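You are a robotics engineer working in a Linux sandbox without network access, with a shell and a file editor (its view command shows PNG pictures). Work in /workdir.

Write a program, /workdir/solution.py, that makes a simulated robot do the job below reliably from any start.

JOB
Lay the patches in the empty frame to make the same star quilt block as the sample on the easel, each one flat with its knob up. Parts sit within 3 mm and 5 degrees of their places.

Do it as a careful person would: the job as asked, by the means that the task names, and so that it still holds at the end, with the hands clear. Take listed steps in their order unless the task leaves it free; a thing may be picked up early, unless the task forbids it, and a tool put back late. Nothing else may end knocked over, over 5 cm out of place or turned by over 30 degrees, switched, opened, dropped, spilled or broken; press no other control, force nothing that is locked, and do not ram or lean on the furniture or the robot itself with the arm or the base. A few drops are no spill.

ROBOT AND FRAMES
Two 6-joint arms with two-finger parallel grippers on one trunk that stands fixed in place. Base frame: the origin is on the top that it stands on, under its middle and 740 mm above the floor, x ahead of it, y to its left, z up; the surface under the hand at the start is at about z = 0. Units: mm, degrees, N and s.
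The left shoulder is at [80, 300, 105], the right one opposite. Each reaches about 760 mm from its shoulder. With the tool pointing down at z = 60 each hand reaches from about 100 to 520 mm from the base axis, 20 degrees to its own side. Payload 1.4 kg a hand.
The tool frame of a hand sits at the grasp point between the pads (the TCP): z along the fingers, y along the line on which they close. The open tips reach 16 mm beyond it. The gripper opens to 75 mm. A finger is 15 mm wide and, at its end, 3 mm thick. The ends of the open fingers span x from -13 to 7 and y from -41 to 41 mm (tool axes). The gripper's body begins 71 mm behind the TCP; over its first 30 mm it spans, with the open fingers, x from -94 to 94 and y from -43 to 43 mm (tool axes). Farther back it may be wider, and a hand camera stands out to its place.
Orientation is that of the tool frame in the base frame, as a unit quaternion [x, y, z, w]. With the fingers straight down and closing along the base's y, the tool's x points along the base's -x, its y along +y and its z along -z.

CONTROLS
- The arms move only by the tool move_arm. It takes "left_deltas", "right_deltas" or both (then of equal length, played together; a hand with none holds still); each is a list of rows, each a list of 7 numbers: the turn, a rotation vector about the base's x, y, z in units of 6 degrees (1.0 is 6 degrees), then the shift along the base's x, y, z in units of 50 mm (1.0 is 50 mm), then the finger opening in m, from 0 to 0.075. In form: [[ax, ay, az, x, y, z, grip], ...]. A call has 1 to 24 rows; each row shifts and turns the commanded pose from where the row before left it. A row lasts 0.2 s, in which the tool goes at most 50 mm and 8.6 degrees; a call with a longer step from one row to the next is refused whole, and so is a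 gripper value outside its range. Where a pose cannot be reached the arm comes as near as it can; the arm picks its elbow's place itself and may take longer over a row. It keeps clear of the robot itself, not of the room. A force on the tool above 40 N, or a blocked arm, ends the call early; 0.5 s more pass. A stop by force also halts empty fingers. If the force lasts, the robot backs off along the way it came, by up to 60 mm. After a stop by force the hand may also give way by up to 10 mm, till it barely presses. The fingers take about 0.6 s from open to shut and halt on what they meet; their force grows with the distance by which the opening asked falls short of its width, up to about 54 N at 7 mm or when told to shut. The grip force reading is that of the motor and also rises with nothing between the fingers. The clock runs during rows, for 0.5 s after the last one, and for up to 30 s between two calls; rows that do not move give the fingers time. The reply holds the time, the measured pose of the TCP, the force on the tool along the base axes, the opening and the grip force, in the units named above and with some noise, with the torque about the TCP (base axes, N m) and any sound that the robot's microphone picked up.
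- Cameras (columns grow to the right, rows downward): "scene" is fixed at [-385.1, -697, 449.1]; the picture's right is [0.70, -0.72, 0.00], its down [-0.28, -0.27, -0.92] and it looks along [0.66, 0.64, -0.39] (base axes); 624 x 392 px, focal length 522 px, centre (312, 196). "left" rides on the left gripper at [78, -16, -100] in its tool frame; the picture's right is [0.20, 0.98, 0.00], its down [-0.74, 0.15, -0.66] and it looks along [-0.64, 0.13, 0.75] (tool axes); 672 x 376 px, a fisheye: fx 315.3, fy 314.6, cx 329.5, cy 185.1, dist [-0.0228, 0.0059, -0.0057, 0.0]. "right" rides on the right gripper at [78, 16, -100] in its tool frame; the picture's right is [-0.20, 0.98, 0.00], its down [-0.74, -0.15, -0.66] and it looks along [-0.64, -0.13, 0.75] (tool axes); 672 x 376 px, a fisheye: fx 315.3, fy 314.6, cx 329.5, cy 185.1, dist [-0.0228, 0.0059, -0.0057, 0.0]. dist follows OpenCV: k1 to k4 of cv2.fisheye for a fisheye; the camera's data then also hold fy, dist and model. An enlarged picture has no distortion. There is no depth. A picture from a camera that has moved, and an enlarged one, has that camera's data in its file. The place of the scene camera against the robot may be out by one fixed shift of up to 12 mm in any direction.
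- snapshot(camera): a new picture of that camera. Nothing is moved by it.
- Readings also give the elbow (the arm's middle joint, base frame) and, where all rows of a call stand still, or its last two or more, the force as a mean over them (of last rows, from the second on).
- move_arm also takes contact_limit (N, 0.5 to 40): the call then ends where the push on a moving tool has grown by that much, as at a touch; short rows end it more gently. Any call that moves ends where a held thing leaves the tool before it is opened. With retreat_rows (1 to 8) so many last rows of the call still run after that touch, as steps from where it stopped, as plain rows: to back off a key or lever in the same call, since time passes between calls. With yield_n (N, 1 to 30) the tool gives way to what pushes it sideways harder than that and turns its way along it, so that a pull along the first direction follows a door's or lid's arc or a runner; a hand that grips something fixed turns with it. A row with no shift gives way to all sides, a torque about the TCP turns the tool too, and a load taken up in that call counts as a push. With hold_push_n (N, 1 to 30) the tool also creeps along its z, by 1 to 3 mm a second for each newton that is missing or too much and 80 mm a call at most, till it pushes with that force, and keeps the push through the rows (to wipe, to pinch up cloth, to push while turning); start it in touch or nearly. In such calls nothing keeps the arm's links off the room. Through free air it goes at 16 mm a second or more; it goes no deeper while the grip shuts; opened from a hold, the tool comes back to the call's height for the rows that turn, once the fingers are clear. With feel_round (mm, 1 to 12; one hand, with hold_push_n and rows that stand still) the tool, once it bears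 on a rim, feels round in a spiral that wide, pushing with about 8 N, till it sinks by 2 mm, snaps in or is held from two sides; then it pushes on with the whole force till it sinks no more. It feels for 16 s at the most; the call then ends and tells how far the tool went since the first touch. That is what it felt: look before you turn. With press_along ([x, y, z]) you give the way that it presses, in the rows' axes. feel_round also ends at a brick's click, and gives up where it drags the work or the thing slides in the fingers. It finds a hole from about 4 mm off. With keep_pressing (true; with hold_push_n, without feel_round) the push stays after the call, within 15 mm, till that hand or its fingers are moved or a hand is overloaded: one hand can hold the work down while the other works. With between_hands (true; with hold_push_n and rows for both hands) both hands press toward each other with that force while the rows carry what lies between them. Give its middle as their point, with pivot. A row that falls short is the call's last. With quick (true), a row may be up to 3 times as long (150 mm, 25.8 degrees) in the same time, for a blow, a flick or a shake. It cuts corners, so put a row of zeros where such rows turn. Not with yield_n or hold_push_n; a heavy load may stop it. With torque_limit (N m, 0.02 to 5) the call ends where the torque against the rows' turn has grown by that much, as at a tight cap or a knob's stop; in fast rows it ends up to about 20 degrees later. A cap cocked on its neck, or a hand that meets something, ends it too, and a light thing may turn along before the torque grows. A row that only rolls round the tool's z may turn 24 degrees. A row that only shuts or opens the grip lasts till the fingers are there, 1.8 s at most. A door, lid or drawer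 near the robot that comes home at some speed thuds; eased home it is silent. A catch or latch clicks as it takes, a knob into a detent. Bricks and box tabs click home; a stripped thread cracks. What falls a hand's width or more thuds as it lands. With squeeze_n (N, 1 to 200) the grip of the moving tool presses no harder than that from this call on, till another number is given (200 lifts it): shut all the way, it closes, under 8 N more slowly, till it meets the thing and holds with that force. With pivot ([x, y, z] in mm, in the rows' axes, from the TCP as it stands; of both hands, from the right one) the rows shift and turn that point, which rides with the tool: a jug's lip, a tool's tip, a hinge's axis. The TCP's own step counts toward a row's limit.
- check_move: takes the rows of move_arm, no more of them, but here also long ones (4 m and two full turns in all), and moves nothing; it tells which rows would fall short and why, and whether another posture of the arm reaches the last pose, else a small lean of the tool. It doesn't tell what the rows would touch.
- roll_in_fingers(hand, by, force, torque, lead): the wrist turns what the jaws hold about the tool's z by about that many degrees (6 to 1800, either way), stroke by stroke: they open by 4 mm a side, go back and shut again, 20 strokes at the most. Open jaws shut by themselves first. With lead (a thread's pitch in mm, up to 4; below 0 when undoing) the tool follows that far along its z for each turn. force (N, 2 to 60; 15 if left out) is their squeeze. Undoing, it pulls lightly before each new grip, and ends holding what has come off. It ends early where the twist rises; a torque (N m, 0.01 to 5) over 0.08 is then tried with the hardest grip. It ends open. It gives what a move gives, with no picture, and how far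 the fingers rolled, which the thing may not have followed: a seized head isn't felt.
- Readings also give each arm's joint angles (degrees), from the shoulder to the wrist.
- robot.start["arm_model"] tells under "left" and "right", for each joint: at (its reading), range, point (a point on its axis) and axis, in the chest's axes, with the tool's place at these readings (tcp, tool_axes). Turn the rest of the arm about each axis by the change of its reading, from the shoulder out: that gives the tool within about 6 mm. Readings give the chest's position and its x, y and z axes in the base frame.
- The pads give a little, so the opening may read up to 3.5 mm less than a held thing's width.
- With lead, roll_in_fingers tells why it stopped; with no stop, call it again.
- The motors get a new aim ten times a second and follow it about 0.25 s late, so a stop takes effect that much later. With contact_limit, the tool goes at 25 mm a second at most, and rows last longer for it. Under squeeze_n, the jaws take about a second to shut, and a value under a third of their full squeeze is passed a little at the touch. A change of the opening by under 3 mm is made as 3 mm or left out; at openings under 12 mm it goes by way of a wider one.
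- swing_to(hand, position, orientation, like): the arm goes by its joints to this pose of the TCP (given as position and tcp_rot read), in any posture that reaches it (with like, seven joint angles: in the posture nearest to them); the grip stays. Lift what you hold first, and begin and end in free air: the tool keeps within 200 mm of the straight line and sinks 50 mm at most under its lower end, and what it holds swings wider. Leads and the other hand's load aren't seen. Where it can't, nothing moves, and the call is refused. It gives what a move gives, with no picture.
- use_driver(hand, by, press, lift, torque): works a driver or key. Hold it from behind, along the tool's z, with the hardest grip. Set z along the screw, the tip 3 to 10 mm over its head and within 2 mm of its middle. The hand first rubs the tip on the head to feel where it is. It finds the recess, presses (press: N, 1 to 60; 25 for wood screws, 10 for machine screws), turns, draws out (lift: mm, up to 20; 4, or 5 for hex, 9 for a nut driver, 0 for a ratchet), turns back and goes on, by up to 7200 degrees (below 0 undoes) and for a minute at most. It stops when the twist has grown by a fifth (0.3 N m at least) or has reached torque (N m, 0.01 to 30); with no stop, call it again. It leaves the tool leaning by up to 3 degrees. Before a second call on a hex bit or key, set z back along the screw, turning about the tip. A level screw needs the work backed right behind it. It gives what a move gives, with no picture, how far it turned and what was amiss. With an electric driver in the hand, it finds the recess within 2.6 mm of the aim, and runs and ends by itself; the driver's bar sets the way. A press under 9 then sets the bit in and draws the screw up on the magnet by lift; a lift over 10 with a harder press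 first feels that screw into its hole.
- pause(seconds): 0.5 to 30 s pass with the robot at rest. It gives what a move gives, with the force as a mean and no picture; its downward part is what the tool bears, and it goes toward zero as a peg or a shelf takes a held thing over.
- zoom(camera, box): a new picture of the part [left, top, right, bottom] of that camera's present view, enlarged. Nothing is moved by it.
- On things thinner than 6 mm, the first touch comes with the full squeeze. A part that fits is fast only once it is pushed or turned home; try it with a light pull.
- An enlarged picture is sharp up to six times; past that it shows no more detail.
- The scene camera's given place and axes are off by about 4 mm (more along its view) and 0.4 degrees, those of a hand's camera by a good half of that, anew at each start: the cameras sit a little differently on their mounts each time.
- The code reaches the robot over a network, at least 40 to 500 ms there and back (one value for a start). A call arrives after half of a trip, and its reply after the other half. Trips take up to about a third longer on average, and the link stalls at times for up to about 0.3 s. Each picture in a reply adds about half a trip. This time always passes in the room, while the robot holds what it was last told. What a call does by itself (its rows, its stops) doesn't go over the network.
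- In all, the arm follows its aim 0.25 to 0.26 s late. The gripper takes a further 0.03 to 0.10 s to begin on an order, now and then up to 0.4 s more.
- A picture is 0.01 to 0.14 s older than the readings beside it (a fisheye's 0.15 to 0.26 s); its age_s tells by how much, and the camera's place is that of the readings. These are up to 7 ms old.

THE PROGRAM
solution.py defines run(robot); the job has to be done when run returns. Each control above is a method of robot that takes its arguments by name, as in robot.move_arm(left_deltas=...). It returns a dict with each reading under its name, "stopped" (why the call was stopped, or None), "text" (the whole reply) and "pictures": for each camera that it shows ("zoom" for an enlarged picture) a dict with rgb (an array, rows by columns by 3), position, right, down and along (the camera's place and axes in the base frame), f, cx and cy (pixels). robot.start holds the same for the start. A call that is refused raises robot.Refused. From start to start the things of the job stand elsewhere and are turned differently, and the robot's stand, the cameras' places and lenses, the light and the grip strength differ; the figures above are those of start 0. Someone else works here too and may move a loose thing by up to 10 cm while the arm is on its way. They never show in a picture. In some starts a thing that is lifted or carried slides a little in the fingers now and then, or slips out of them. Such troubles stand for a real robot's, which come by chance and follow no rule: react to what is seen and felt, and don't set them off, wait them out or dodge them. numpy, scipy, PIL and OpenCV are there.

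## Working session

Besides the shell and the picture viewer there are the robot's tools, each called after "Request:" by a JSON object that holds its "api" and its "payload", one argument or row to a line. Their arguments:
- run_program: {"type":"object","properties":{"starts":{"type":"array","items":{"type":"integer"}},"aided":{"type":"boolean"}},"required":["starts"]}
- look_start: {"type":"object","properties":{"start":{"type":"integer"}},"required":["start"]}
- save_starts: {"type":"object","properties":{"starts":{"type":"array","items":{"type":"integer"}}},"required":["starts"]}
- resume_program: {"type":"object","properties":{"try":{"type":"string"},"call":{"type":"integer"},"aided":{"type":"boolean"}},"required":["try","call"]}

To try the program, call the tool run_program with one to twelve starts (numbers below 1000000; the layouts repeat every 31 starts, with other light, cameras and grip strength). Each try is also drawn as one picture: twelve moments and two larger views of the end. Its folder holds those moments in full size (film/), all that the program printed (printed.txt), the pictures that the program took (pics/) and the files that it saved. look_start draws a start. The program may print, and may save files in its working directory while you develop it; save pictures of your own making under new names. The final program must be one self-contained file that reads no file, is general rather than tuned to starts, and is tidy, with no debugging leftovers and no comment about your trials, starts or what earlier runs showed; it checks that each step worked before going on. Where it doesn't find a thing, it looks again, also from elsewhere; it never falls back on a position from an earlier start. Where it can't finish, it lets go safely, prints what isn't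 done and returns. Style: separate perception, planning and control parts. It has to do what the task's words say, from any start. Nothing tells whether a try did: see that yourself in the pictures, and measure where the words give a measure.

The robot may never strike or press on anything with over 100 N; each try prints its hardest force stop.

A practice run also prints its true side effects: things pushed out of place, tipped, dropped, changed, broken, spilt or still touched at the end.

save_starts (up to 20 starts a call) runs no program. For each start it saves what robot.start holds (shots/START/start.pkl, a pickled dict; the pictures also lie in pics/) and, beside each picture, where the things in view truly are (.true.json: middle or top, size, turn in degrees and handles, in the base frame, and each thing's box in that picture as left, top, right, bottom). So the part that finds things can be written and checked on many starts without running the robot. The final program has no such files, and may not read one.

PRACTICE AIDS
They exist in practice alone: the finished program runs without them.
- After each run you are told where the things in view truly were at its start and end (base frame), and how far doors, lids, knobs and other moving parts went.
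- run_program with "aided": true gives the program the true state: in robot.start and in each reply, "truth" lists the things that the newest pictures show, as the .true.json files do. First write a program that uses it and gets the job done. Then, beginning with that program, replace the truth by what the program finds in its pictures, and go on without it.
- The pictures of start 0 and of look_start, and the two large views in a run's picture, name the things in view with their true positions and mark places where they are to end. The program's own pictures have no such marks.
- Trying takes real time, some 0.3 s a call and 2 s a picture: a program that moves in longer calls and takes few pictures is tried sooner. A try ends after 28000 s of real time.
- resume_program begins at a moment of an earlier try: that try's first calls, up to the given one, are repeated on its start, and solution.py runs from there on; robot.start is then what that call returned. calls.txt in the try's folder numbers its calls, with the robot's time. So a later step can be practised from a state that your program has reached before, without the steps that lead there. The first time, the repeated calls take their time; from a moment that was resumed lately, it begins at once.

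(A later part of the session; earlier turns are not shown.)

```bash
cd /workdir; cat src/c_see.py
```

```text
# ======================================================================================
# Perception: pictures, and fitting a shape to its edges
# ======================================================================================

# Hue and its tolerance in degrees, then the least and the greatest strength of the tint.
COLOURS = {"centre": (30, 20, 0.3, 9), "corner": (84, 18, 0.17, 9), "large": (0, 180, 0, 0.22),
           "blue": (268, 35, 0.2, 9), "green": (140, 28, 0.18, 9), "knob": (58, 34, 0.1, 9),
           "frame": (54, 18, 0.22, 9), "any": (0, 180, 0.2, 9)}


class Picture:
    """An undistorted picture of a hand camera, with the camera's pose as read and as believed."""

    def __init__(self, shot, arm, tool, opening):
        self.lab = cv2.cvtColor(shot["rgb"].astype(np.float32) / 255, cv2.COLOR_RGB2LAB)
        self.lab = cv2.GaussianBlur(self.lab, (0, 0), 0.7)
        self.cast = np.zeros(2)
        tints = self.tints(self.lab[::8, ::8].reshape(-1, 3))
        self.cast = np.median(tints[np.linalg.norm(tints, axis=1) < 0.3], axis=0)
        self.focal = shot["f"]
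        self.centre = np.array([shot["cx"], shot["cy"]]) - 0.5
        axes = Rotation.from_matrix(np.c_[shot["right"], shot["down"], shot["along"]])
        self.read = self.pose = pose_of(axes.as_matrix(), shot["position"])
        self.arm, self.joints, self.reading = arm, arm.solve(tool), tool
        self.hidden = np.zeros(self.lab.shape[:2], np.uint8)
        for side, part in itertools.product((-1, 1), FINGER):
            self.hide(apply(tool, (part + [0, opening / 2, 0]) * [1, side, 1]))
        self.hide(apply(tool, HAND_BODY))
        self.recalibrate()

    def recalibrate(self):
        self.pose = self.arm.camera_pose(self.joints, self.read)
        self.tool = self.arm.correction(self.joints) @ self.reading

    @property
    def eye(self):
        return self.pose[:3, 3]

    def tints(self, colours):
        """Colourfulness as a 2-vector that does not depend on brightness or the camera's cast."""
        return colours[..., 1:] / (colours[..., :1] + 16) - self.cast

    def has_colour(self, colours, name, faint=False):
        tints = self.tints(colours)
        hue, width, weakest, strongest = COLOURS[name]
        strength = np.linalg.norm(tints, axis=-1)
        off = abs(wrap(np.arctan2(tints[..., 1], tints[..., 0]) / DEG - hue, 360))
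        weakest = 0.5 * weakest if faint else weakest
        return (off <= width) & (strength >= weakest) & (strength < strongest)

    def to_camera(self, points):
        return (points - self.eye) @ self.pose[:3, :3]

    def project(self, points):
        seen = self.to_camera(points)
        return self.focal * seen[..., :2] / np.maximum(seen[..., 2:], 1.0) + self.centre

    def hide(self, corners):
        hull = cv2.convexHull(self.project(corners).round().astype(np.int32))
        cv2.fillConvexPoly(self.hidden, hull, 1)

    def sample(self, pixels):
        """The colours at these pixels, and which of them are in the picture and not hidden."""
        flat = pixels.reshape(-1, pixels.shape[-2], 2).astype(np.float32)
        colours = cv2.remap(self.lab, flat, None, cv2.INTER_LINEAR, borderMode=cv2.BORDER_REPLICATE)
        hidden = cv2.remap(self.hidden, flat, None, cv2.INTER_NEAREST, borderValue=1)
        return colours.reshape(*pixels.shape[:-1], 3), hidden.reshape(pixels.shape[:-1]) == 0

    def colours_at(self, points, things=()):
        """The colours of those points that are in plain view."""
        if not len(points):
            return np.zeros((0, 3))
        colours, shown = self.sample(self.project(points))
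        return colours[shown & ~covered(self.eye, points, things)]

    def from_above(self, plane, half, step=1.0):
        """Colours and visibility on a square of a plane; rows follow its y and columns its x."""
        size = len(np.arange(-half, half + step / 2, step))
        points = apply(plane, at_height(grid(half, step), 0)).reshape(size, size, 3)
        return self.sample(self.project(points))


def covered(eye, points, things):
    """Which points lie behind a solid of these things, seen from the eye."""
    result = np.zeros(len(points), bool)
    rays = (points - eye) / np.linalg.norm(points - eye, axis=1)[:, None]
    for thing in things:
        aside = np.linalg.norm(np.cross(rays, thing.pose[:3, 3] - eye), axis=1)
        near = np.flatnonzero(aside < thing.shape.radius + 2)
        local = inverse(thing.pose)
        start = apply(local, points[near])
        way = apply(local, eye) - start
        for solid in thing.shape.solids if len(near) else ():
            gap, rate = solid[:, 3] - start @ solid[:, :3].T, way @ solid[:, :3].T
            crossing = gap / np.where(abs(rate) < 1e-9, 1e-9, rate)
            enters = np.where(rate <= -1e-9, crossing, 0).max(1)
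            leaves = np.where(rate > -1e-9, crossing, 1).min(1)
            result[near] |= leaves - enters > 0.004
    return result


OUTLINE, CREASE, FOOT = range(3)


def edge_points(eye, thing, others):
    """Wall, role, place, outward direction and visibility of points along a thing's edges."""
    shape, local_eye, lines = thing.shape, apply(inverse(thing.pose), eye), []
    for wall, (start, end, normal, foot) in enumerate(shape.walls):
        length = np.linalg.norm(end - start)
        shares = np.linspace(1.5, length - 1.5, int(np.clip(length / 2, 20, 70))) / length
        line = start + shares[:, None] * (end - start)
        # The edges are rounded: each is seen where the line of sight grazes it.
        sight = np.array([(local_eye[:2] - start) @ normal, local_eye[2] - shape.top])
        grazed = np.array([sight[1], -sight[0]]) / np.linalg.norm(sight)
        seen = [(OUTLINE, shape.top - shape.rounding, grazed)] if sight[0] <= 0 else [
            (CREASE, shape.top - shape.rounding, [0.7, 0.7]), (FOOT, foot + shape.rounding, grazed)]
        for role, z, (out, up) in seen:
            points = at_height(line + shape.rounding * (out - 1) * normal, z + shape.rounding * up)
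            lines.append(np.c_[np.tile([wall, role, *normal, 0], (len(line), 1)), points])
    lines = np.vstack(lines)
    points, outward = apply(thing.pose, lines[:, 5:]), lines[:, 2:5] @ thing.pose[:3, :3].T
    shown = ~covered(eye, points + 0.8 * outward, [thing]) & ~covered(eye, points, others)
    if thing.kind == "frame":
        # A patch beside a rail stands higher, and its edge outshines the rail's.
        for other in others:
            shown &= outside_by(other.shape.outline, apply(inverse(other.pose), points)) > 4
    return lines[:, 0].astype(int), lines[:, 1].astype(int), points, outward, shown


class Edges:
    """Points on the visible edges of things that move as one with the first of them."""

    def __init__(self, picture, parts, others):
        each = [edge_points(picture.eye, part, [o for o in (*parts, *others) if o is not part])
                for part in parts]
        wall, self.role, points, outward, shown = map(np.concatenate, zip(*each))
        self.part = np.repeat(np.arange(len(parts)), [len(lines[0]) for lines in each])
        self.wall, self.local = wall + 8 * self.part, apply(inverse(parts[0].pose), points)
        up = parts[0].pose[:3, 2]
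        pixels = picture.project(points)
        along = picture.project(points + np.cross(up, outward)) - pixels
        normals = along[:, ::-1] * [1, -1] / (np.linalg.norm(along, axis=1)[:, None] + 1e-9)
        across = ((picture.project(points + outward) - pixels) * normals).sum(1)
        self.normals = normals * np.sign(across)[:, None]
        self.side_width = abs(((picture.project(points + 6 * up) - pixels) * normals).sum(1))
        shown &= picture.sample(pixels)[1] & (picture.to_camera(points)[:, 2] > 20)
        self.shown = shown[(self.role != FOOT) & (self.part == 0)].mean()
        for name in ("part", "wall", "role", "local", "normals", "side_width"):
            setattr(self, name, getattr(self, name)[shown])
        self.picture = picture
        self.move_to(parts[0].pose)

    def move_to(self, pose):
        """Set the points' pixels, and their slopes: pixels along the normal per step of the pose."""
        picture, points = self.picture, apply(pose, self.local)
        seen = picture.to_camera(points)
        self.pixels = picture.project(points)
        self.scale = picture.focal / seen[:, 2]
        depth = -(self.normals * seen[:, :2]).sum(1) / seen[:, 2]
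        shift = (np.c_[self.normals, depth] * self.scale[:, None]) @ picture.pose[:3, :3].T
        self.slopes = np.c_[shift, np.cross(points - pose[:3, 3], shift)]

    def profiles(self, offsets):
        """Colours across each edge at these pixel offsets, and which of them are in plain view."""
        across = self.pixels[:, None] + offsets[..., None] * self.normals[:, None]
        along = (self.normals[:, ::-1] * [1, -1] * np.maximum(0.5 * self.scale, 1)[:, None])[:, None]
        colours, shown = self.picture.sample(across)
        mean = (colours + sum(self.picture.sample(across + k * along)[0] for k in (-1, 1))) / 3
        return mean, cv2.erode(shown.astype(np.uint8), np.ones((1, 5), np.uint8)) > 0


def likeness(colours, samples):
    """How well colours match a set of sample colours."""
    weights = np.array([1 / 6.0, 1 / 3.0, 1 / 3.0], np.float32)
    a, b = (colours * weights).reshape(-1, 3), (samples[::len(samples) // 100 + 1] * weights)
    squares = (a ** 2).sum(1)[:, None] + (b ** 2).sum(1) - 2 * a @ b.T
    return (1 / (1 + np.maximum(squares, 0) / 3) ** 3).mean(1).reshape(colours.shape[:-1])


def doubt(across, height, tilt, turn, ray=None, depth=0.0):
    """A covariance for a step of a pose: level and upright mm, degrees, and mm along a ray."""
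    spread = np.diag(np.square([across, across, height, tilt * DEG, tilt * DEG, turn * DEG]) + 1e-10)
    if ray is not None:
        spread[:3, :3] += np.outer(ray, ray) * depth ** 2 / (ray @ ray)
    return spread


@dataclass
class Fit:
    pose: np.ndarray
    information: np.ndarray   # what the edges alone tell about a step of the pose
    support: float            # the share of the visible outline that lies on an edge
    shown: float              # the share of the outline that is in view


def align(picture, parts, spread, others):
    """Search the poses that the spread allows for the best match of edges and colours."""
    edges, half = Edges(picture, parts, others), 30
    if len(edges.local) < 12:
        return None
    index = np.arange(-half, half + 1)
    reach = 2.5 * np.sqrt(np.einsum("ij,jk,ik->i", edges.slopes, spread, edges.slopes)) + 4
    step = np.maximum(reach / half, 0.4)
    colours, shown = edges.profiles(index * step[:, None])
    outer, odds = edges.role != CREASE, np.zeros(shown.shape)
    for number, part in enumerate(parts):
        own = edges.part == number
        face = picture.colours_at(apply(part.pose, part.shape.face), [*parts, *others])
        if part.kind == "frame":
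            face = face[picture.has_colour(face, "frame")]
        around = colours[own, -10::3][shown[own, -10::3]]
        if min(len(face), len(around)) >= 5:
            inside, outside = (likeness(colours[own], samples) + 1e-4 for samples in (face, around))
            odds[own] = np.clip(np.log(inside / outside) / 2, -1, 1)
    odds *= shown * (step / edges.scale)[:, None]
    intrudes = np.cumsum(np.minimum(odds, 0), 1)
    spills = np.cumsum(np.maximum(odds, 0)[:, ::-1], 1)[:, ::-1]
    region = intrudes * (edges.role != FOOT)[:, None] - spills * outer[:, None]
    change = np.linalg.norm(np.gradient(colours, axis=1), axis=2) * shown
    change /= np.minimum(step, 1.5)[:, None]
    evidence = change / (change + 3.0) + 0.5 * np.maximum(region, -4.0)

    # Many random poses slide toward the nearest evidence, which is sharpened as they go.
    rng, rows = np.random.default_rng(0), np.arange(len(evidence))
    root = np.linalg.cholesky(spread)
    slopes = edges.slopes @ root / step[:, None]
    appeal = np.exp(5 * (evidence - evidence.max(1, keepdims=True))) + 1e-6
    tries = np.zeros((1, 6))

    def columns():
        return np.clip(np.rint(tries @ slopes.T).astype(int) + half, 0, 2 * half)

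    for blur, fresh in ((7.0, 40), (4.0, 80), (2.5, 160), (1.5, 0), (1.0, 0)):
        tries = np.vstack([tries, 1.2 * rng.standard_normal((fresh, 6))])
        kernel = np.exp(-0.5 * ((index[:, None] - index) / blur) ** 2)
        wanted = (appeal * index) @ kernel / (appeal @ kernel)
        gain = np.linalg.solve(slopes.T @ slopes + 2 * blur ** 2 * np.eye(6), slopes.T)
        for _ in range(4):
            tries = wanted[rows, columns()] @ gain.T
    smooth = cv2.GaussianBlur(evidence, (0, 0), 0.7, sigmaY=1e-3)
    score = smooth[rows, columns()].sum(1) - 0.7 * (tries ** 2).sum(1)
    return nudged(parts[0].pose, root @ tries[score.argmax()])


def refine(picture, parts, prior, spread, others):
    """Settle a nearly right pose on the nearest edges, to a fraction of a pixel."""
    edges, pose = Edges(picture, parts, others), parts[0].pose
    if len(edges.local) < 12:
        return None
    offsets, rows = np.arange(-10, 11) * 0.5, np.arange(len(edges.local))
    line, top = edges.wall * 3 + edges.role, edges.role != FOOT
    per_line = np.bincount(line)[line]
    stiffness = np.linalg.inv(spread)
    for width in (2.0, 1.5, 1.2):
        colours, shown = edges.profiles(np.tile(offsets, (len(rows), 1)))
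        change = np.linalg.norm(np.gradient(colours, axis=1), axis=2)
        # A top ends where its colour is first left; the far side of a seam does not count.
        away = np.linalg.norm(colours - colours[:, 1:4].mean(1, keepdims=True), axis=2)
        change[top] = np.maximum(np.gradient(away, axis=1), 0.01)[top]
        # Blur mixes light, not lightness, so the true edge lies toward the brighter side.
        light = colours[..., 0] + 16
        change *= 2 * shown * light / light.mean(1, keepdims=True)
        before, here, after = change[:, :-2], change[:, 1:-1], change[:, 2:]
        peaks = (here > before) & (here >= after) & (before > 0) & (after > 0)
        nearest = (peaks * here * np.exp(-0.5 * (offsets[1:-1] / width) ** 2)).argmax(1)
        a, b, c = before[rows, nearest], here[rows, nearest], after[rows, nearest]
        found = offsets[nearest + 1] + np.clip(0.25 * (a - c) / (a - 2 * b + c - 1e-9), -0.5, 0.5)
        strength = peaks[rows, nearest] * b ** 2 / (b ** 2 + 1.5 ** 2)
        # A side seen nearly edge-on merges its two edges into one.
        clear = np.where(edges.role == OUTLINE, 1, np.clip(edges.side_width / 4, 0.1, 1))
        weight = strength * clear * 20.0 / np.maximum(per_line, 15)
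        step, offset = np.zeros(6), difference(pose, prior)
        for _ in range(4):
            miss = found - edges.slopes @ step
            weighted = edges.slopes.T * weight / (1 + (2 * miss / width) ** 2) ** 2
            information = weighted @ edges.slopes
            step = np.linalg.solve(information + stiffness, weighted @ found - stiffness @ offset)
        pose = nudged(pose, step)
        edges.move_to(pose)
    on_edge = (strength > 0.3) & (abs(found - edges.slopes @ step) < 0.8 + 0.15 * edges.scale)
    tops = np.bincount(edges.wall, top)
    hits = np.maximum(np.bincount(edges.wall, on_edge & top), np.bincount(edges.wall, on_edge & ~top))
    return Fit(pose, information, np.minimum(hits, tops).sum() / max(tops.sum(), 1), edges.shown)


def fit(picture, thing, spread, others=(), riders=()):
    """Where the picture shows a thing that is believed to be at its pose, or None.

    Riders lie on the thing and help to place it; others only hide parts of it."""
    def placed(pose):
        move = pose @ inverse(thing.pose)
        return [Thing(part.kind, move @ part.pose) for part in (thing, *riders)]

    pose = thing.pose
    for share in (1.0, 0.5, 0.1):
        pose = align(picture, placed(pose), share * spread, others)
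        if pose is None:
            return None
    found = refine(picture, placed(pose), thing.pose, spread, others)
    if support_of(found) < 0.8:
        found = max(found, refine(picture, placed(thing.pose), thing.pose, spread, others),
                    key=support_of)
    return found


def support_of(found):
    return found.support if found else 0.0


def fit_knob(picture, patch, reach=5.0, step=0.25):
    """Where a level patch is by its knob's silhouette, for when its own edges lie in dark seams."""
    top = patch.pose @ flat_pose(0, 0, 0, KNOB_TOP - 0.3)
    eye, half = apply(inverse(top), picture.eye), reach + 20
    shrink = eye[2] / (eye[2] + KNOB_TOP - THICKNESS)
    foot = eye[:2] * (1 - shrink)
    length = np.linalg.norm(foot)
    colours, shown = picture.from_above(top, half, step)
    middle = slice(int((half - 10) / step), int((half + 10) / step))
    if length > 18 or not shown[middle, middle].all():
        return None
    image = np.dstack([40 * np.log(colours[..., 0] + 16), 60 * picture.tints(colours)])
    dy, dx = np.gradient(cv2.GaussianBlur(np.float32(image), (0, 0), 1.0), step, axis=(0, 1))
    side = foot[::-1] * [1, -1] / length
    marks = [((KNOB_RADIUS - 0.2) * out, out) for out in circle(1.0, 36)]
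    marks += [(foot + shrink * KNOB_RADIUS * out, out) for out in circle(1.0, 36) if out @ foot > 0]
    marks += [(share * foot + KNOB_RADIUS * (1 - share * (1 - shrink)) * out, out)
              for share in np.arange(1, length) / length for out in (side, -side)]
    score, size = 0, int(2 * reach / step) + 1
    for place, (x, y) in marks:
        across, along = (np.linalg.norm(change, axis=2) for change in (dx * x + dy * y, dx * y - dy * x))
        edge = np.float32(np.maximum(across - along, 0) / (across + 6) * shown)
        score = score + cv2.getRectSubPix(edge, (size, size), tuple((half + place) / step))
    _, best, _, place = cv2.minMaxLoc(score / len(marks))
    pose = patch.pose @ flat_pose(*(np.array(place) * step - reach), 0)
    return Fit(pose, None, min(best / 0.35, 1.0), 1.0)


def pattern_of(picture, patch):
    """The print on a patch's face, free of broad shading, on a grid; zero where it is hidden."""
    points = at_height(grid(patch.shape.radius, 1.0), THICKNESS)
    placed = apply(patch.pose, points)
    colours, shown = picture.sample(picture.project(placed))
    shown &= (outside_by(patch.shape.outline, points) < -1.5) & ~covered(picture.eye, placed, [patch])
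    size = int(len(points) ** 0.5)
    light, shown = np.log(colours[:, 0] + 16).reshape(size, size), np.float32(shown).reshape(size, size)
    broad = cv2.GaussianBlur(light * shown, (0, 0), 2.5) / (cv2.GaussianBlur(shown, (0, 0), 2.5) + 1e-6)
    return (light - broad) * shown


def has_moved(picture, patch, pattern, limit):
    """Whether the print on its face lies more than so many mm from where the pose has it."""
    def match(step):
        now = pattern_of(picture, Thing(patch.kind, patch.pose @ flat_pose(*step)))
        return (now * pattern).sum() / (np.linalg.norm(now) * np.linalg.norm(pattern) + 1e-9)

    steps = np.diag([1.0, 1.0, 3 * DEG])
    here, ahead, behind = match(np.zeros(3)), *np.array([[match(s), match(-s)] for s in steps]).T
    peak = (ahead - behind) / np.maximum(2 * (2 * here - ahead - behind), 1e-3)
    #D note('print', here, peak)
    return here < 0.55 or np.linalg.norm(peak) > limit
```

```bash
cd /workdir; cat src/d_find.py
```

```text
# ======================================================================================
# Perception: finding things, and calibrating the arms on them
# ======================================================================================

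@dataclass(eq=False)
class Sighting:
    """A thing as one picture shows it, kept in the camera's axes."""
    picture: Picture
    kind: str
    in_camera: np.ndarray
    root: np.ndarray          # turns a step of that pose into standard deviations
    thing: Thing = None

    @classmethod
    def of(cls, picture, kind, found):
        ray = found.pose[:3, 3] - picture.eye
        bias = doubt(0.4, 0.4, 0.3, 0.2) if kind == "frame" else doubt(
            0.5, 0.5, 2.0, 1.0, ray, 0.02 * np.linalg.norm(ray))
        spread = np.linalg.inv(found.information + 1e-6 * np.eye(6)) + bias
        root = np.linalg.inv(np.linalg.cholesky(spread)) @ np.kron(np.eye(2), picture.pose[:3, :3])
        return cls(picture, kind, inverse(picture.pose) @ found.pose, root)

    @property
    def range(self):
        return np.linalg.norm(self.in_camera[:3, 3])

    @property
    def on_table(self):
        """The level pose on the table that lies on this line of sight."""
        pose, eye = self.picture.pose @ self.in_camera, self.picture.eye
        top = apply(pose, [0, 0, THICKNESS])
        place = eye + (top - eye) * (eye[2] - THICKNESS) / max(eye[2] - top[2], 1.0)
        return flat_pose(place[0], place[1], yaw_of(pose))


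def hull_of(points):
    return cv2.convexHull(np.asarray(points, np.float32))[:, 0]


def middle_of(hull):
    moments = cv2.moments(hull)
    return np.array([moments["m10"], moments["m01"]]) / max(moments["m00"], 1e-6)


def match_outline(blob, kind, eye):
    """The overlap and pose with which a patch best casts this outline on the plane of its top."""
    shape, middle, best = SHAPES[kind], middle_of(blob), (0.0, None)
    shrink = (eye[2] - THICKNESS) / (eye[2] - 0.3 * THICKNESS)
    for yaw in np.arange(0, shape.period, 6 * DEG):
        top = shape.outline @ rot([0, 0, yaw])[:2, :2].T + middle
        hull = hull_of(np.vstack([top, eye[:2] + (top - eye[:2]) * shrink]))
        area, offset = cv2.contourArea(hull), middle_of(hull) - middle
        scale = np.sqrt(cv2.contourArea(blob) / area)
        if not 0.72 < scale < 1.35:
            continue
        sized = np.float32((blob - middle) / scale + middle + offset)
        shared = cv2.intersectConvexConvex(hull, sized)[0] / area
        if best[0] < shared <= 1:
            best = shared, flat_pose(*(middle - offset), yaw)
    return best


def patch_blobs(picture, reach, step=1.25):
    """Convex outlines of patch-coloured spots on the table, with the kinds that they may be."""
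    ahead = picture.pose[:2, 2] / max(np.hypot(*picture.pose[:2, 2]), 1e-6)
    middle = picture.eye[:2] + 0.25 * reach * ahead
    colours, shown = picture.from_above(flat_pose(*middle, 0, THICKNESS), 0.85 * reach, step)
    light = colours[..., 0] + 16
    around = np.where(shown, light, np.percentile(light, 30)).astype(np.uint8)
    contrast = light / cv2.medianBlur(around, 2 * int(55 / step) + 1)
    layers = [(picture.has_colour(colours, kind), [kind]) for kind in COUNTS if kind != "large"]
    layers += [(picture.has_colour(colours, "large") & (contrast > least), ["large"])
               for least in (1.35, 1.15)]
    layers.append(((contrast > 1.25) | picture.has_colour(colours, "any"), list(COUNTS)))
    for mask, kinds in layers:
        mask = cv2.morphologyEx(np.uint8(mask & shown), cv2.MORPH_CLOSE, np.ones((3, 3), np.uint8))
        mask = cv2.morphologyEx(mask, cv2.MORPH_OPEN, np.ones((2, 2), np.uint8))
        for contour in cv2.findContours(mask, cv2.RETR_EXTERNAL, cv2.CHAIN_APPROX_SIMPLE)[0]:
            hull = hull_of(contour[:, 0] * step + middle - 0.85 * reach)
            if 500 < cv2.contourArea(hull) < 17000 and (
                    np.linalg.norm(middle_of(hull) - picture.eye[:2]) < reach):
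                yield hull, kinds


def looks_like(picture, patch, others=(), knob=True):
    """Whether the face has the colour of its kind and a knob stands on it."""
    face = picture.colours_at(apply(patch.pose, patch.shape.face), [patch, *others])
    least = 0.2 if patch.shape is POINT else 0.35
    if picture.has_colour(face, patch.kind, faint=True).sum() < max(least * len(face), 4):
        return False
    wood = picture.colours_at(apply(patch.pose, at_height(circle(2.5), KNOB_TOP - 4)))
    return not knob or picture.has_colour(wood, "knob", faint=True).sum() > max(len(wood) / 2, 2)


def find_patches(picture, reach=340.0, tilt=4.0):
    """Sightings of all loose patches within reach of the camera's foot."""
    sightings = []
    for blob, kinds in patch_blobs(picture, reach):
        if any(cv2.pointPolygonTest(blob, tuple(s.on_table[:2, 3]), False) > 0 for s in sightings):
            continue
        fits = []
        for kind in kinds:
            shared, pose = match_outline(blob, kind, picture.eye)
            if shared > 0.8 and looks_like(picture, Thing(kind, pose), knob=False):
                ray = pose[:3, 3] - picture.eye
                spread = doubt(2.0, 1.0, tilt, 6.0, ray, 0.015 * tilt * np.linalg.norm(ray))
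                found = fit(picture, Thing(kind, pose), spread)
                if found and found.support > 0.75 and found.shown > 0.7 and looks_like(
                        picture, Thing(kind, found.pose)):
                    fits.append((kind, found))
        if fits:
            sightings.append(Sighting.of(picture, *max(fits, key=lambda pair: pair[1].support)))
    return sightings


def find_fallen(picture, kind, spot, known, half=110.0, step=2.0):
    """A patch near a spot that may lie aslant, on or among the known things; or None."""
    shape, places, fits = SHAPES[kind], grid(half, step) + spot, []
    window = grid(step * np.ceil(shape.radius / step), step)
    alike = [thing for thing in known if thing.kind == kind]

    def square_of(values):
        return np.float32(values).reshape(int(len(values) ** 0.5), -1)

    def colour_map(name, z):
        points = at_height(places, z)
        colours, shown = picture.sample(picture.project(points))
        beyond = picture.eye + 1.25 * (points - picture.eye)
        shown &= ~covered(picture.eye, beyond, alike)
        return square_of(shown & picture.has_colour(colours, name, faint=True))

    for z in (0.0, FLOOR, FLOOR + THICKNESS):
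        face = colour_map(kind, z + THICKNESS)
        knob = cv2.blur(colour_map("knob", z + KNOB_TOP - 5), (5, 5))
        for yaw in np.arange(0, shape.period, 15 * DEG):
            inside = square_of(outside_by(shape.outline, window @ rot([0, 0, yaw])[:2, :2]) < 0)
            score = cv2.filter2D(face, -1, inside / inside.sum(), borderType=cv2.BORDER_CONSTANT)
            guess = Thing(kind, flat_pose(*places[(score + 0.4 * knob).argmax()], yaw, z))
            found = fit(picture, guess, doubt(3.0, 3.0, 8.0, 6.0), known)
            if support_of(found) > 0.7 and found.shown > 0.5 and looks_like(
                    picture, Thing(kind, found.pose), known):
                fits.append(found)
    best = max(fits, key=lambda found: found.support * found.shown, default=None)
    #D note('FALLEN', kind, len(fits), best and (best.pose[:3, 3], tilt_of(best.pose) / DEG, best.support, best.shown)); best and show(picture, Thing(kind, best.pose))
    if best and tilt_of(best.pose) < 6 * DEG:
        best.pose = levelled(best.pose, best.pose[2, 3])
    return best and Thing(kind, best.pose)


def is_same(thing, kind, pose, gate):
    turned = abs(wrap(yaw_of(pose) - yaw_of(thing.pose), thing.shape.period))
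    return thing.kind == kind and distance(thing.pose, pose) < gate and turned < 20 * DEG


def group(sightings, gate):
    """Tell which sightings show the same thing; the gate is a share of their range."""
    things = []
    for sighting in sorted(sightings, key=lambda s: s.range):
        pose = sighting.on_table
        same = [t for t in things if is_same(t, sighting.kind, pose, gate * sighting.range)]
        if not same:
            same = [Thing(sighting.kind, pose)]
            things += same
        sighting.thing = min(same, key=lambda t: distance(t.pose, pose))
    return things


def adjust(arms, things, sightings, rounds=5):
    """Fit the arms' errors, each picture's own play and the things' places to all sightings."""
    pictures = list(dict.fromkeys(s.picture for s in sightings))
    play = np.r_[[0.9] * 3, [0.25 * DEG] * 3]
    sizes, places = [], {}
    for owners, size in ((arms, Kinematics.ERROR_SIZES), (pictures, play), (things, [1e3] * 3)):
        for owner in owners:
            places[owner] = slice(len(sizes), len(sizes) + len(size))
            sizes += list(size)
    values, stiffness = np.zeros(len(sizes)), 1 / np.square(sizes)
    for arm in arms:
        values[places[arm]] = arm.errors
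    for round_ in range(rounds):
        by_errors = {}
        for picture in pictures:
            picture.recalibrate()
            by_errors[picture] = np.array([
                difference(picture.arm.camera_pose(picture.joints, picture.read,
                                                   picture.arm.errors + step), picture.pose)
                for step in np.eye(len(Kinematics.ERROR_SIZES)) * 1e-3]).T * 1e3
            picture.pose = nudged(picture.pose, values[places[picture]])
        normal, pull = np.diag(stiffness), -stiffness * values
        for s in sightings:
            seen, pose = s.picture.pose @ s.in_camera, s.thing.pose
            turn = yaw_of(seen) - yaw_of(pose)
            pose = pose @ flat_pose(0, 0, turn - wrap(turn, s.thing.shape.period))
            whiten = s.root @ np.kron(np.eye(2), s.picture.pose[:3, :3].T)
            by_camera = -np.eye(6)
            by_camera[:3, 3:] = -np.cross(np.eye(3), seen[:3, 3] - s.picture.eye).T
            slopes = np.zeros((6, len(sizes)))
            slopes[:, places[s.thing]] = whiten[:, [0, 1, 5]]
            slopes[:, places[s.picture]] = whiten @ by_camera
            slopes[:, places[s.picture.arm]] = whiten @ by_camera @ by_errors[s.picture]
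            miss = whiten @ difference(seen, pose)
            weight = 1 / (1 + miss @ miss / (12 + 400 / 5 ** round_))
            normal += weight * slopes.T @ slopes
            pull += weight * slopes.T @ miss
        step = np.linalg.solve(normal, pull)
        values += step
        for arm in arms:
            arm.errors = values[places[arm]].copy()
        for thing in things:
            x, y, yaw = step[places[thing]]
            thing.pose, values[places[thing]] = nudged(thing.pose, np.array([x, y, 0, 0, 0, yaw])), 0
    for picture in pictures:
        picture.recalibrate()
        picture.pose = nudged(picture.pose, values[places[picture]])


MAP = flat_pose(250, 0, 0)
MAP_HALF, MAP_STEP = 800.0, 4.0


def table_views(pictures, z, reach):
    """For each picture, its colours on the map of the table and where they count."""
    places = grid(MAP_HALF, MAP_STEP) + MAP[:2, 3]
    for picture in pictures:
        colours, shown = picture.from_above(raised(MAP, z), MAP_HALF, MAP_STEP)
        near = np.linalg.norm(places - picture.eye[:2], axis=1).reshape(shown.shape) < reach
        yield picture, colours, shown & near


def find_frame(pictures):
    """The rough pose of the brown square with a pale inside, or None."""
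    votes = brown = pale = 0
    for picture, colours, shown in table_views(pictures, RAIL_TOP, 380):
        votes = votes + shown
        brown = brown + (shown & picture.has_colour(colours, "frame"))
        pale = pale + (shown & picture.has_colour(colours, "large"))
    brown, pale = (np.float32(count / np.maximum(votes, 1)) for count in (brown, pale))
    points, best = grid(172, MAP_STEP), (0.35, None)
    for yaw in np.arange(-45, 45, 3) * DEG:
        ring = abs(points @ rot([0, 0, yaw])[:2, :2]).max(1).reshape(int(len(points) ** 0.5), -1)
        rails, inside = (ring > INNER) & (ring < OUTER), ring < INNER - 5
        beyond = (ring > OUTER + 5) & (ring < OUTER + 14)
        score = cv2.filter2D(brown, -1, np.float32(rails / rails.sum() - beyond / beyond.sum() / 2))
        score -= 1 - cv2.filter2D(pale, -1, np.float32(inside / inside.sum()))
        _, top, _, place = cv2.minMaxLoc(score)
        if top > best[0]:
            best = top, flat_pose(*(np.array(place) * MAP_STEP - MAP_HALF + MAP[:2, 3]), yaw)
    return best[1]


def chart(arms, pictures):
    """Calibrate the arms on the pictures; give the frame (or None) and the loose patches."""
    for tilt, gates in ((4.0, (0.22, 0.14, 0.08)), (1.0, (0.08, 0.06))):
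        sightings = [s for picture in pictures for s in find_patches(picture, tilt=tilt)]
        for gate in gates:
            chosen = [s for s in sightings if gate < 0.2 or s.range < 290]
            adjust(arms, group(chosen, gate), chosen)
            for picture in set(pictures) - {s.picture for s in chosen}:
                picture.recalibrate()
    frame = Thing("frame", find_frame(pictures))
    if frame.pose is None:
        frame = None
    for picture in pictures if frame else ():
        if distance(picture.pose, frame.pose) < 380:
            found = fit(picture, frame, doubt(3.5, 3.0, 1.0, 1.5))
            if found and found.support > 0.8 and found.shown > 0.35:
                sightings.append(Sighting.of(picture, "frame", found))
    things = group(sightings, 0.07)
    adjust(arms, things, sightings)
    things.sort(key=lambda thing: -sum(1 / s.range for s in sightings if s.thing is thing))
    frame = next((thing for thing in things if thing.kind == "frame"), None)
    patches = []
    for thing in things:
        alike = sum(patch.kind == thing.kind for patch in patches)
        if alike < COUNTS.get(thing.kind, 0) and all(
                distance(thing.pose, patch.pose) > 25 for patch in patches):
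            patches.append(thing)
    return frame, patches


def red_squares(picture):
    """Poses of the red squares in a picture, with x toward their upper side."""
    red = np.uint8(picture.has_colour(picture.lab, "centre") & (picture.hidden == 0))
    red = cv2.morphologyEx(red, cv2.MORPH_OPEN, np.ones((3, 3), np.uint8))
    lens = np.array([[picture.focal, 0, picture.centre[0]], [0, picture.focal, picture.centre[1]],
                     [0, 0, 1]])
    for contour in cv2.findContours(red, cv2.RETR_EXTERNAL, cv2.CHAIN_APPROX_SIMPLE)[0]:
        hull = cv2.convexHull(contour)
        corners = cv2.approxPolyDP(hull, 0.05 * cv2.arcLength(hull, True), True)
        if cv2.contourArea(hull) < 500 or len(corners) != 4:
            continue
        model = at_height(SHAPES["centre"].outline, THICKNESS)
        _, turns, places, _ = cv2.solvePnPGeneric(model, np.float64(corners[::-1]), lens, None,
                                                  flags=cv2.SOLVEPNP_IPPE)
        for turn, place in zip(turns, places):
            pose = picture.pose @ pose_of(rot(turn), place[:, 0])
            quarters = [pose @ flat_pose(0, 0, k * np.pi / 2) for k in range(4)]
            yield max(quarters, key=lambda quarter: quarter[2, 0])


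def read_sample(picture):
    """The sample's pose, and how blue (1) or green (-1) each of its places looks; or None."""
    best, most = None, 7
    for pose in red_squares(picture):
        if not (20 * DEG < tilt_of(pose) < 100 * DEG and pose[2, 3] > 50):
            continue
        pose, votes, agreeing = pose @ flat_pose(0, 0, 0, -FLOOR), [], 0
        for kind, place in star_places():
            patch = Thing(kind or "blue", pose @ place)
            face = patch.shape.face[outside_by(patch.shape.outline, patch.shape.face) < -4]
            colours = picture.colours_at(apply(patch.pose, face), [patch])
            blue, green, own = (picture.has_colour(colours, name, faint=True).sum() / len(face)
                                for name in ("blue", "green", kind or "any"))
            votes.append(int(blue > 0.08 + 4 * green) - int(green > 0.08 + 4 * blue))
            agreeing += own > 0.3 if kind else abs(votes[-1])
        if agreeing > most:
            best, most = (pose, np.array(votes)), agreeing
    return best


def bare_table(pictures, patches):
    """Where on the map the table is bare, or will be once these patches are taken."""
    votes = plain = 0
    for picture, colours, shown in table_views(pictures, 0, 300):
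        grey = shown & (np.linalg.norm(picture.tints(colours), axis=-1) < 0.13)
        if grey.any():
            light = colours[..., 0] + 16
            votes, plain = votes + shown, plain + (grey & (light < 1.45 * np.median(light[grey])))
    bare = cv2.medianBlur(np.uint8(plain > 0.5 * votes), 5)
    for patch in patches:
        place = ((patch.pose[:2, 3] - MAP[:2, 3] + MAP_HALF) / MAP_STEP).round().astype(int)
        cv2.circle(bare, place.tolist(), int((patch.shape.radius + 12) / MAP_STEP), 1, -1)
    return bare
```

```bash
cd /workdir; cat src/e_plan.py src/f_control.py
```

```text
# ======================================================================================
# Planning
# ======================================================================================

GRIP_YAWS = np.arange(0, 360, 5) * DEG
GRIP_LEANS = np.arange(-30, 41, 5) * DEG
PINCH = np.array([1.0, 0.0, 11.0])     # where the middle of a knob lies between the pads
FINGERTIP = np.array([[7.0, 0, 16], [-3, 0, 16], [-13, 0, 6]])
# Points on the gripper's body, then on the fingers' roots and the camera.
HAND_POINTS = np.array([*itertools.product((-96, -55, -15, 20), (-58, 0, 58), (-75, -130)),
                        *itertools.product((-30, 8), (-25, 25), (-35,)),
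                        *itertools.product((90,), (-28, 0, 28), (-70, -115))], float)


def grip_pose(yaw, lean):
    """The tool in the axes of the patch that it takes, with the fingertips just over the face."""
    turn = tool_turn(yaw, lean)
    place = -turn @ PINCH
    place[2] = THICKNESS + 2.5 - (FINGERTIP @ turn[2]).min()
    return pose_of(turn, place)


GRIPS = np.array([[grip_pose(yaw, lean) for lean in GRIP_LEANS] for yaw in GRIP_YAWS])


def awkwardness(arm, tools, solids, precise=False):
    """A cost for each of these tool poses, laid out as GRIPS; infinite where one can't be used."""
    lifted = tools.copy()
    lifted[..., 2, 3] += 22 if precise else 8
    room = np.minimum(*(arm.room(arm.solve(t) - arm.errors[:6]) for t in (tools, lifted))) / DEG
    points = np.einsum("...ij,pj->...pi", tools[..., :3, :3], HAND_POINTS) + tools[..., None, :3, 3]
    x, y, z = np.moveaxis(points, -1, 0)
    trunk = np.hypot(x, y) - np.where(z < 65, 50, 26)
    shoulders = np.linalg.norm([x - arm.base[0] + 30, abs(y) - abs(arm.base[1]),
                                np.maximum(z - 110, 0)], axis=0) - 73
    others = [(points @ solid[:, :3].T - solid[:, 3]).max(-1) for solid in solids]
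    body, clear = np.minimum(trunk, shoulders).min(-1), np.min([z - KNOB_TOP, *others], 0).min(-1)
    cost = (np.maximum(14 - room, 0) / 6) ** 2 + (GRIP_LEANS / DEG / (7 if precise else 16)) ** 2
    cost += (np.maximum(25 - np.minimum(body, clear), 0) / 8) ** 2
    # The robot's own body is known only roughly here; its controller has the last word on that.
    return np.where((room > 2.0) & (clear > 3.0) & (body > -12.0), cost, np.inf)


def easel_solid(sample):
    """Half-spaces round the easel that holds the sample."""
    solid = prism(square(135) - [25, 0], -250, 35)
    normals = solid[:, :3] @ sample[:3, :3].T
    return np.c_[normals, solid[:, 3] + normals @ sample[:3, 3]]


@dataclass(eq=False)
class Place:
    """A place of the block; its pose and that of the patch laid there are in the frame's axes."""
    kind: str
    pose: np.ndarray
    laid: np.ndarray = None
    tries: int = 0

    @property
    def outward(self):
        """Toward the rails that its patch is laid against, which leaves room for the inner ones."""
        return np.r_[np.sign(self.pose[:2, 3]) * (abs(self.pose[:2, 3]) > 1.4 * CELL), 0]

    def is_off(self, shift, turn):
        """Whether its patch is more than so many mm or degrees from where it belongs."""
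        twist = wrap(yaw_of(self.laid) - yaw_of(self.pose), SHAPES[self.kind].period)
        return distance(self.laid, self.pose) > shift or abs(twist) > turn * DEG


@dataclass(eq=False)
class Move:
    """One arm carrying one patch, to its place or to a spot from which it is taken anew."""
    cost: float
    arm: Kinematics
    patch: Thing
    grip: np.ndarray
    goal: np.ndarray
    place: Place = None


def turned(costs, steps):
    """The grip costs on the same patch turned by so many steps of GRIP_YAWS."""
    return np.roll(costs, -steps, axis=0)


class Planner:
    """Chooses which arm takes which patch by which grip, with a stop on the way where needed."""

    RELAY_COST = 9.0

    def __init__(self, arms):
        self.arms = arms
        self.solids, self.failures = [], []

    def avoid(self, arm, tool):
        self.failures.append((arm, tool))

    def costs(self, arm, pose, precise=False, grips=GRIPS):
        tools = pose @ grips
        costs = awkwardness(arm, tools, self.solids, precise)
        for failed_arm, tool in self.failures:
            if failed_arm is arm and distance(tool, pose) < 30:
                alike = (tools[..., :3, :3] * tool[:3, :3]).sum((-1, -2))
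                costs = costs + 12 * np.exp((alike - 3) / (25 * DEG) ** 2)
        return costs

    def views(self, spot, count, back):
        """Arms and tool poses that look at a spot from so far back, each from another side."""
        pose, grips = flat_pose(*spot, 0), GRIPS @ pose_of(place=(0, 0, -back))
        costs = np.array([self.costs(arm, pose, grips=grips) + np.linalg.norm(spot - arm.base) / 50
                          for arm in self.arms])
        for _ in range(count if np.isfinite(costs.min()) else 0):
            arm, yaw, lean = np.unravel_index(costs.argmin(), costs.shape)
            yield self.arms[arm], pose @ grips[yaw, lean]
            costs += 12 * np.exp(-(wrap(GRIP_YAWS - GRIP_YAWS[yaw]) / (70 * DEG)) ** 2)[:, None]

    def endings(self, arm, frame, places):
        """Each way for a patch to end at one of the places, with the costs of its grips."""
        for place in places:
            costs, period = self.costs(arm, frame.pose @ place.pose, True), SHAPES[place.kind].period
            for yaw in np.arange(0, 2 * np.pi - 0.1, period):
                steps = round(yaw / GRIP_YAWS[1])
                yield place, place.pose @ flat_pose(0, 0, yaw), turned(costs, steps)

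    def choose(self, frame, patches, places, spots):
        """The next move toward laying one of the patches, or None; spots(kind) are free spots."""
        endings = {arm: list(self.endings(arm, frame, places)) for arm in self.arms}
        picks = {(arm, patch): self.costs(arm, patch.pose) for arm in self.arms for patch in patches}
        moves = [self.cheapest(pick + lay, arm, patch, goal, place)
                 for (arm, patch), pick in picks.items()
                 for place, goal, lay in endings[arm] if place.kind == patch.kind]
        if all(move.cost > self.RELAY_COST for move in moves):
            for kind in dict.fromkeys(patch.kind for patch in patches):
                lays = {arm: np.min([lay for place, _, lay in endings[arm] if place.kind == kind]
                                    or [0], 0) for arm in self.arms}
                own = {key: pick for key, pick in picks.items() if key[1].kind == kind}
                moves += self.relays(own, lays, spots(kind))
        moves = [move for move in moves if np.isfinite(move.cost)]
        return min(moves, key=lambda move: move.cost, default=None)

    def parking(self, arm, pose, grip, spots):
        """Where the arm can most easily put down the patch that it holds at this pose, or None."""
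        index = np.unravel_index(abs(GRIPS - grip).sum((-1, -2)).argmin(), GRIPS.shape[:2])
        best = np.inf, None
        for spot in spots:
            costs = turned(self.costs(arm, flat_pose(*spot, 0)), index[0])[:, index[1]]
            cost = costs.min() + distance(pose, flat_pose(*spot, 0)) / 100
            if cost < best[0]:
                best = cost, flat_pose(*spot, GRIP_YAWS[costs.argmin()])
        return best[1]

    def relays(self, picks, lays, spots):
        for spot in spots:
            level = {arm: self.costs(arm, flat_pose(*spot, 0)) for arm in self.arms}
            for steps in range(0, len(GRIP_YAWS), 3):
                there = {arm: turned(costs, steps) for arm, costs in level.items()}
                onward = self.RELAY_COST + min((there[arm] + lays[arm]).min() for arm in self.arms)
                for (arm, patch), pick in picks.items() if np.isfinite(onward) else ():
                    way = distance(patch.pose, flat_pose(*spot, 0)) / 300
                    yield self.cheapest(pick + there[arm] + onward + way, arm, patch,
                                        flat_pose(*spot, GRIP_YAWS[steps]))

    @staticmethod
    def cheapest(costs, arm, patch, goal, place=None):
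        index = np.unravel_index(costs.argmin(), costs.shape)
        return Move(costs[index], arm, patch, GRIPS[index], goal, place)


def footprint(thing):
    return apply(thing.pose, at_height(thing.shape.outline, 0))[:, :2]


def gap_between(one, other, shifts=np.zeros(2)):
    """The gap between two convex outlines, the first shifted; below zero where they overlap."""
    gaps = []
    for first, second, sign in ((one, other, -1), (other, one, 1)):
        starts, _, normals = sides(first)
        apart = (second @ normals.T - (starts * normals).sum(1)).min(0)
        gaps.append((apart + sign * shifts @ normals.T).max(-1))
    return np.maximum(*gaps)


def roomiest(patch, neighbours):
    """The pose in the frame, near the patch's own, that is well clear of neighbours and rails."""
    outline, shifts = footprint(patch), grid(2.0, 0.1)
    gaps = [gap_between(outline, footprint(other), shifts) for other in neighbours]
    gaps += list(INNER - abs(outline + shifts[:, None]).max(1).T)
    tightness = (np.maximum(2.0 - np.array(gaps), 0) ** 3).sum(0) + 0.05 * (shifts ** 2).sum(1)
    return shifted(patch.pose, np.r_[shifts[tightness.argmin()], 0])


def overlap(one, other):
    return gap_between(footprint(one), footprint(other)) < -3


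def free_spots(bare, arms, things, kind):
    """Spots of bare table, clear of the robot and of these things, that take such a patch."""
    radius = SHAPES[kind].radius
    room = cv2.distanceTransform(np.uint8(bare), cv2.DIST_L2, 5)[::8, ::8].ravel() * MAP_STEP
    spots = (grid(MAP_HALF, 8 * MAP_STEP) + MAP[:2, 3])[room > radius + 15]
    spots = spots[spots[:, 0] > arms[0].base[0] + 60 + radius]
    spots = spots[np.min([np.linalg.norm(spots - arm.base, axis=1) for arm in arms], 0) < 430]
    for thing in things:
        spots = spots[outside_by(footprint(thing), spots) > radius + 14]
    return spots

# ======================================================================================
# Control
# ======================================================================================

WIDE, MIDDLE, NEAR = [60, 0, 600, 300], [90, 0, 570, 300], [190, 0, 470, 260]
AHEAD = [140, 0, 520, 220]
MOST_ROWS = 24
CRUISE_HEIGHT, MOUNT_HEIGHT, CRUISE_RADII = 90.0, 130.0, (170.0, 400.0)
SQUEEZE, OPEN = 38.0, 26.0
LAG_LIMIT = np.r_[9.0, 9.0, 16.0, [3.5 * DEG] * 3]
MISS_WEIGHTS = np.r_[1.0, 1.0, 0.3, 15.0, 15.0, 35.0]


class Trouble(Exception):
    """A step did not work out; the job looks again and carries on."""


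def size_of(miss):
    """One figure, about in mm, for a miss in place and turn."""
    return np.linalg.norm(miss * MISS_WEIGHTS)


class Arm(Kinematics):
    """Moves one hand. Poses given to it are true ones; aim and reading are the motors' own."""

    def __init__(self, robot, hand):
        super().__init__(robot.start, hand)
        self.robot, self.hand = robot, hand
        self.take_readings(robot.start)
        self.aim, self.goal, self.grip = self.reading, self.reading, 75.0
        self.lag = np.zeros(6)

    def take_readings(self, reply):
        turn = Rotation.from_quat(reply[self.hand + "_tcp_rot"]).as_matrix()
        self.reading = pose_of(turn, reply[self.hand + "_position"])
        self.opening = reply[self.hand + "_grip_width"]

    @property
    def pose(self):
        return self.correction(self.solve(self.reading)) @ self.reading

    @property
    def holds(self):
        return self.grip == 0 and 7 < self.opening < 15

    def rows_to(self, aims):
        """The rows that lead through these aims, and the aim at which they end."""
        rows, aim = [], self.aim
        for target in aims:
            step = difference(target, aim)
            step[:3] = step[:3].round(1)
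            aim = nudged(aim, step)
            rows.append([*(step[3:] / (6 * DEG)), *(step[:3] / 50), self.grip / 1000])
        return {self.hand + "_deltas": rows}, aim

    def send(self, aims, **options):
        """Play these aims, one to a row."""
        for first in range(0, len(aims), MOST_ROWS):
            rows, aim = self.rows_to(aims[first:first + MOST_ROWS])
            try:
                reply = self.robot.move_arm(**rows, **options)
            except self.robot.Refused as refusal:
                raise Trouble(f"a move was refused: {refusal}") from None
            self.take_readings(reply)
            self.aim = aim
            #D note('send', self.hand, len(aims), difference(self.reading, aim) * UN, self.opening, reply['stopped'], [k for k in reply if 'reach' in k or 'sound' in k])
            if reply["stopped"] or any("out of reach" in key for key in reply):
                #D note(reply['text'])
                self.aim = nudged(self.reading, self.lag)
                raise Trouble(f"the {self.hand} arm stopped: {reply['stopped'] or 'out of reach'}")

    def arcs(self, waypoints, speed):
        """Aims that pass through these on arcs about the arm's axis, so many mm apart."""
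        aims, here = [], self.to_polar(self.aim)
        for there in map(self.to_polar, waypoints):
            change = abs(there - here)
            length = np.linalg.norm([change[0] * max(here[1], there[1]), change[1], change[2]])
            turn = change[0] + np.linalg.norm(change[3:])
            count = int(max(length / speed, turn / (6.5 * DEG))) + 1
            aims += [self.eased(self.from_polar(here + (there - here) * (k + 1) / count))
                     for k in range(count)]
            here = there
        return aims

    def follow(self, waypoints, speed):
        aims = self.arcs(waypoints, speed)
        self.send(aims + aims[-1:])

    def aim_for(self, pose):
        return nudged(self.reading_for(pose), self.lag)

    def go(self, *poses, speed=30.0):
        self.follow(map(self.aim_for, poses), speed)

    def way_to(self, pose):
        """Waypoints over the top of all that lies on the table, and of the robot's own mounts."""
        way = []
        for end in (self.to_polar(self.pose), self.to_polar(pose)):
            cramped = end[1] < CRUISE_RADII[0] or -np.sign(self.base[1]) * end[0] > 70 * DEG
            high = np.r_[end[:2], max(end[2], MOUNT_HEIGHT if cramped else CRUISE_HEIGHT), end[3:]]
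            way.append([high, np.r_[end[0], np.clip(end[1], *CRUISE_RADII), high[2:]]])
        if distance(self.pose, pose) < 100:
            way = [way[0][:1], way[1][:1]]
        return [*map(self.from_polar, way[0] + way[1][::-1]), pose]

    def travel(self, pose):
        self.goal = pose
        self.go(*self.way_to(pose))

    def can_reach(self, pose):
        """Whether the controller would take the hand to this pose, and a little way round it."""
        around = [self.eased(self.aim_for(shifted(pose, by))) for by in at_height(circle(3.0, 4), 0)]
        aims = self.arcs(map(self.aim_for, self.way_to(pose)), 30.0)
        aims = aims[::-(len(aims) // (MOST_ROWS - len(around)) + 1)][::-1]
        try:
            reply = self.robot.check_move(**self.rows_to(aims + around)[0])
        except self.robot.Refused:
            return True
        #D if "fall short" in reply["text"]: note('NOREACH', len(aims), reply["text"][16:120])
        return "fall short" not in reply["text"]

    def come_down(self, pose, drop, press=0.0):
        """Come down on a pose from above, which leaves the joints' friction the same each time."""
        self.go(raised(pose, drop), raised(pose, -press), speed=4.0)

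    def settle(self, pose, within, drop=7.0):
        """Come down on a pose in free air until the readings agree with it."""
        for _ in range(4):
            self.come_down(pose, drop)
            miss = difference(self.eased(self.reading_for(pose)), self.reading)
            #D note('settle', miss * UN)
            if np.linalg.norm(miss[:3]) > 20:
                raise Trouble(f"the {self.hand} arm does not get to its goal")
            self.lag = np.clip(self.lag + 0.8 * miss, -LAG_LIMIT, LAG_LIMIT)
            if size_of(miss) < within:
                break

    def set_down(self, drop, push):
        """Go down till what is held rests; just before, bear sideways by the push and then ease it."""
        low, end = raised(self.aim, 3 - drop), raised(self.aim, -2 - drop)
        way = [low, shifted(low, push), shifted(end, push)] if push.any() else []
        self.follow([*way, shifted(end, 0.45 * push)], 3.0)

    def rise(self, by):
        self.follow([raised(self.aim, by)], 6.0)

    def set_grip(self, opening):
        self.grip = opening
        self.send([self.aim] * 3, squeeze_n=SQUEEZE)

    def look(self, box):
        shot = self.robot.zoom(camera=self.hand, box=box)["pictures"]["zoom"]
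        return Picture(shot, self, self.reading, self.opening)
```

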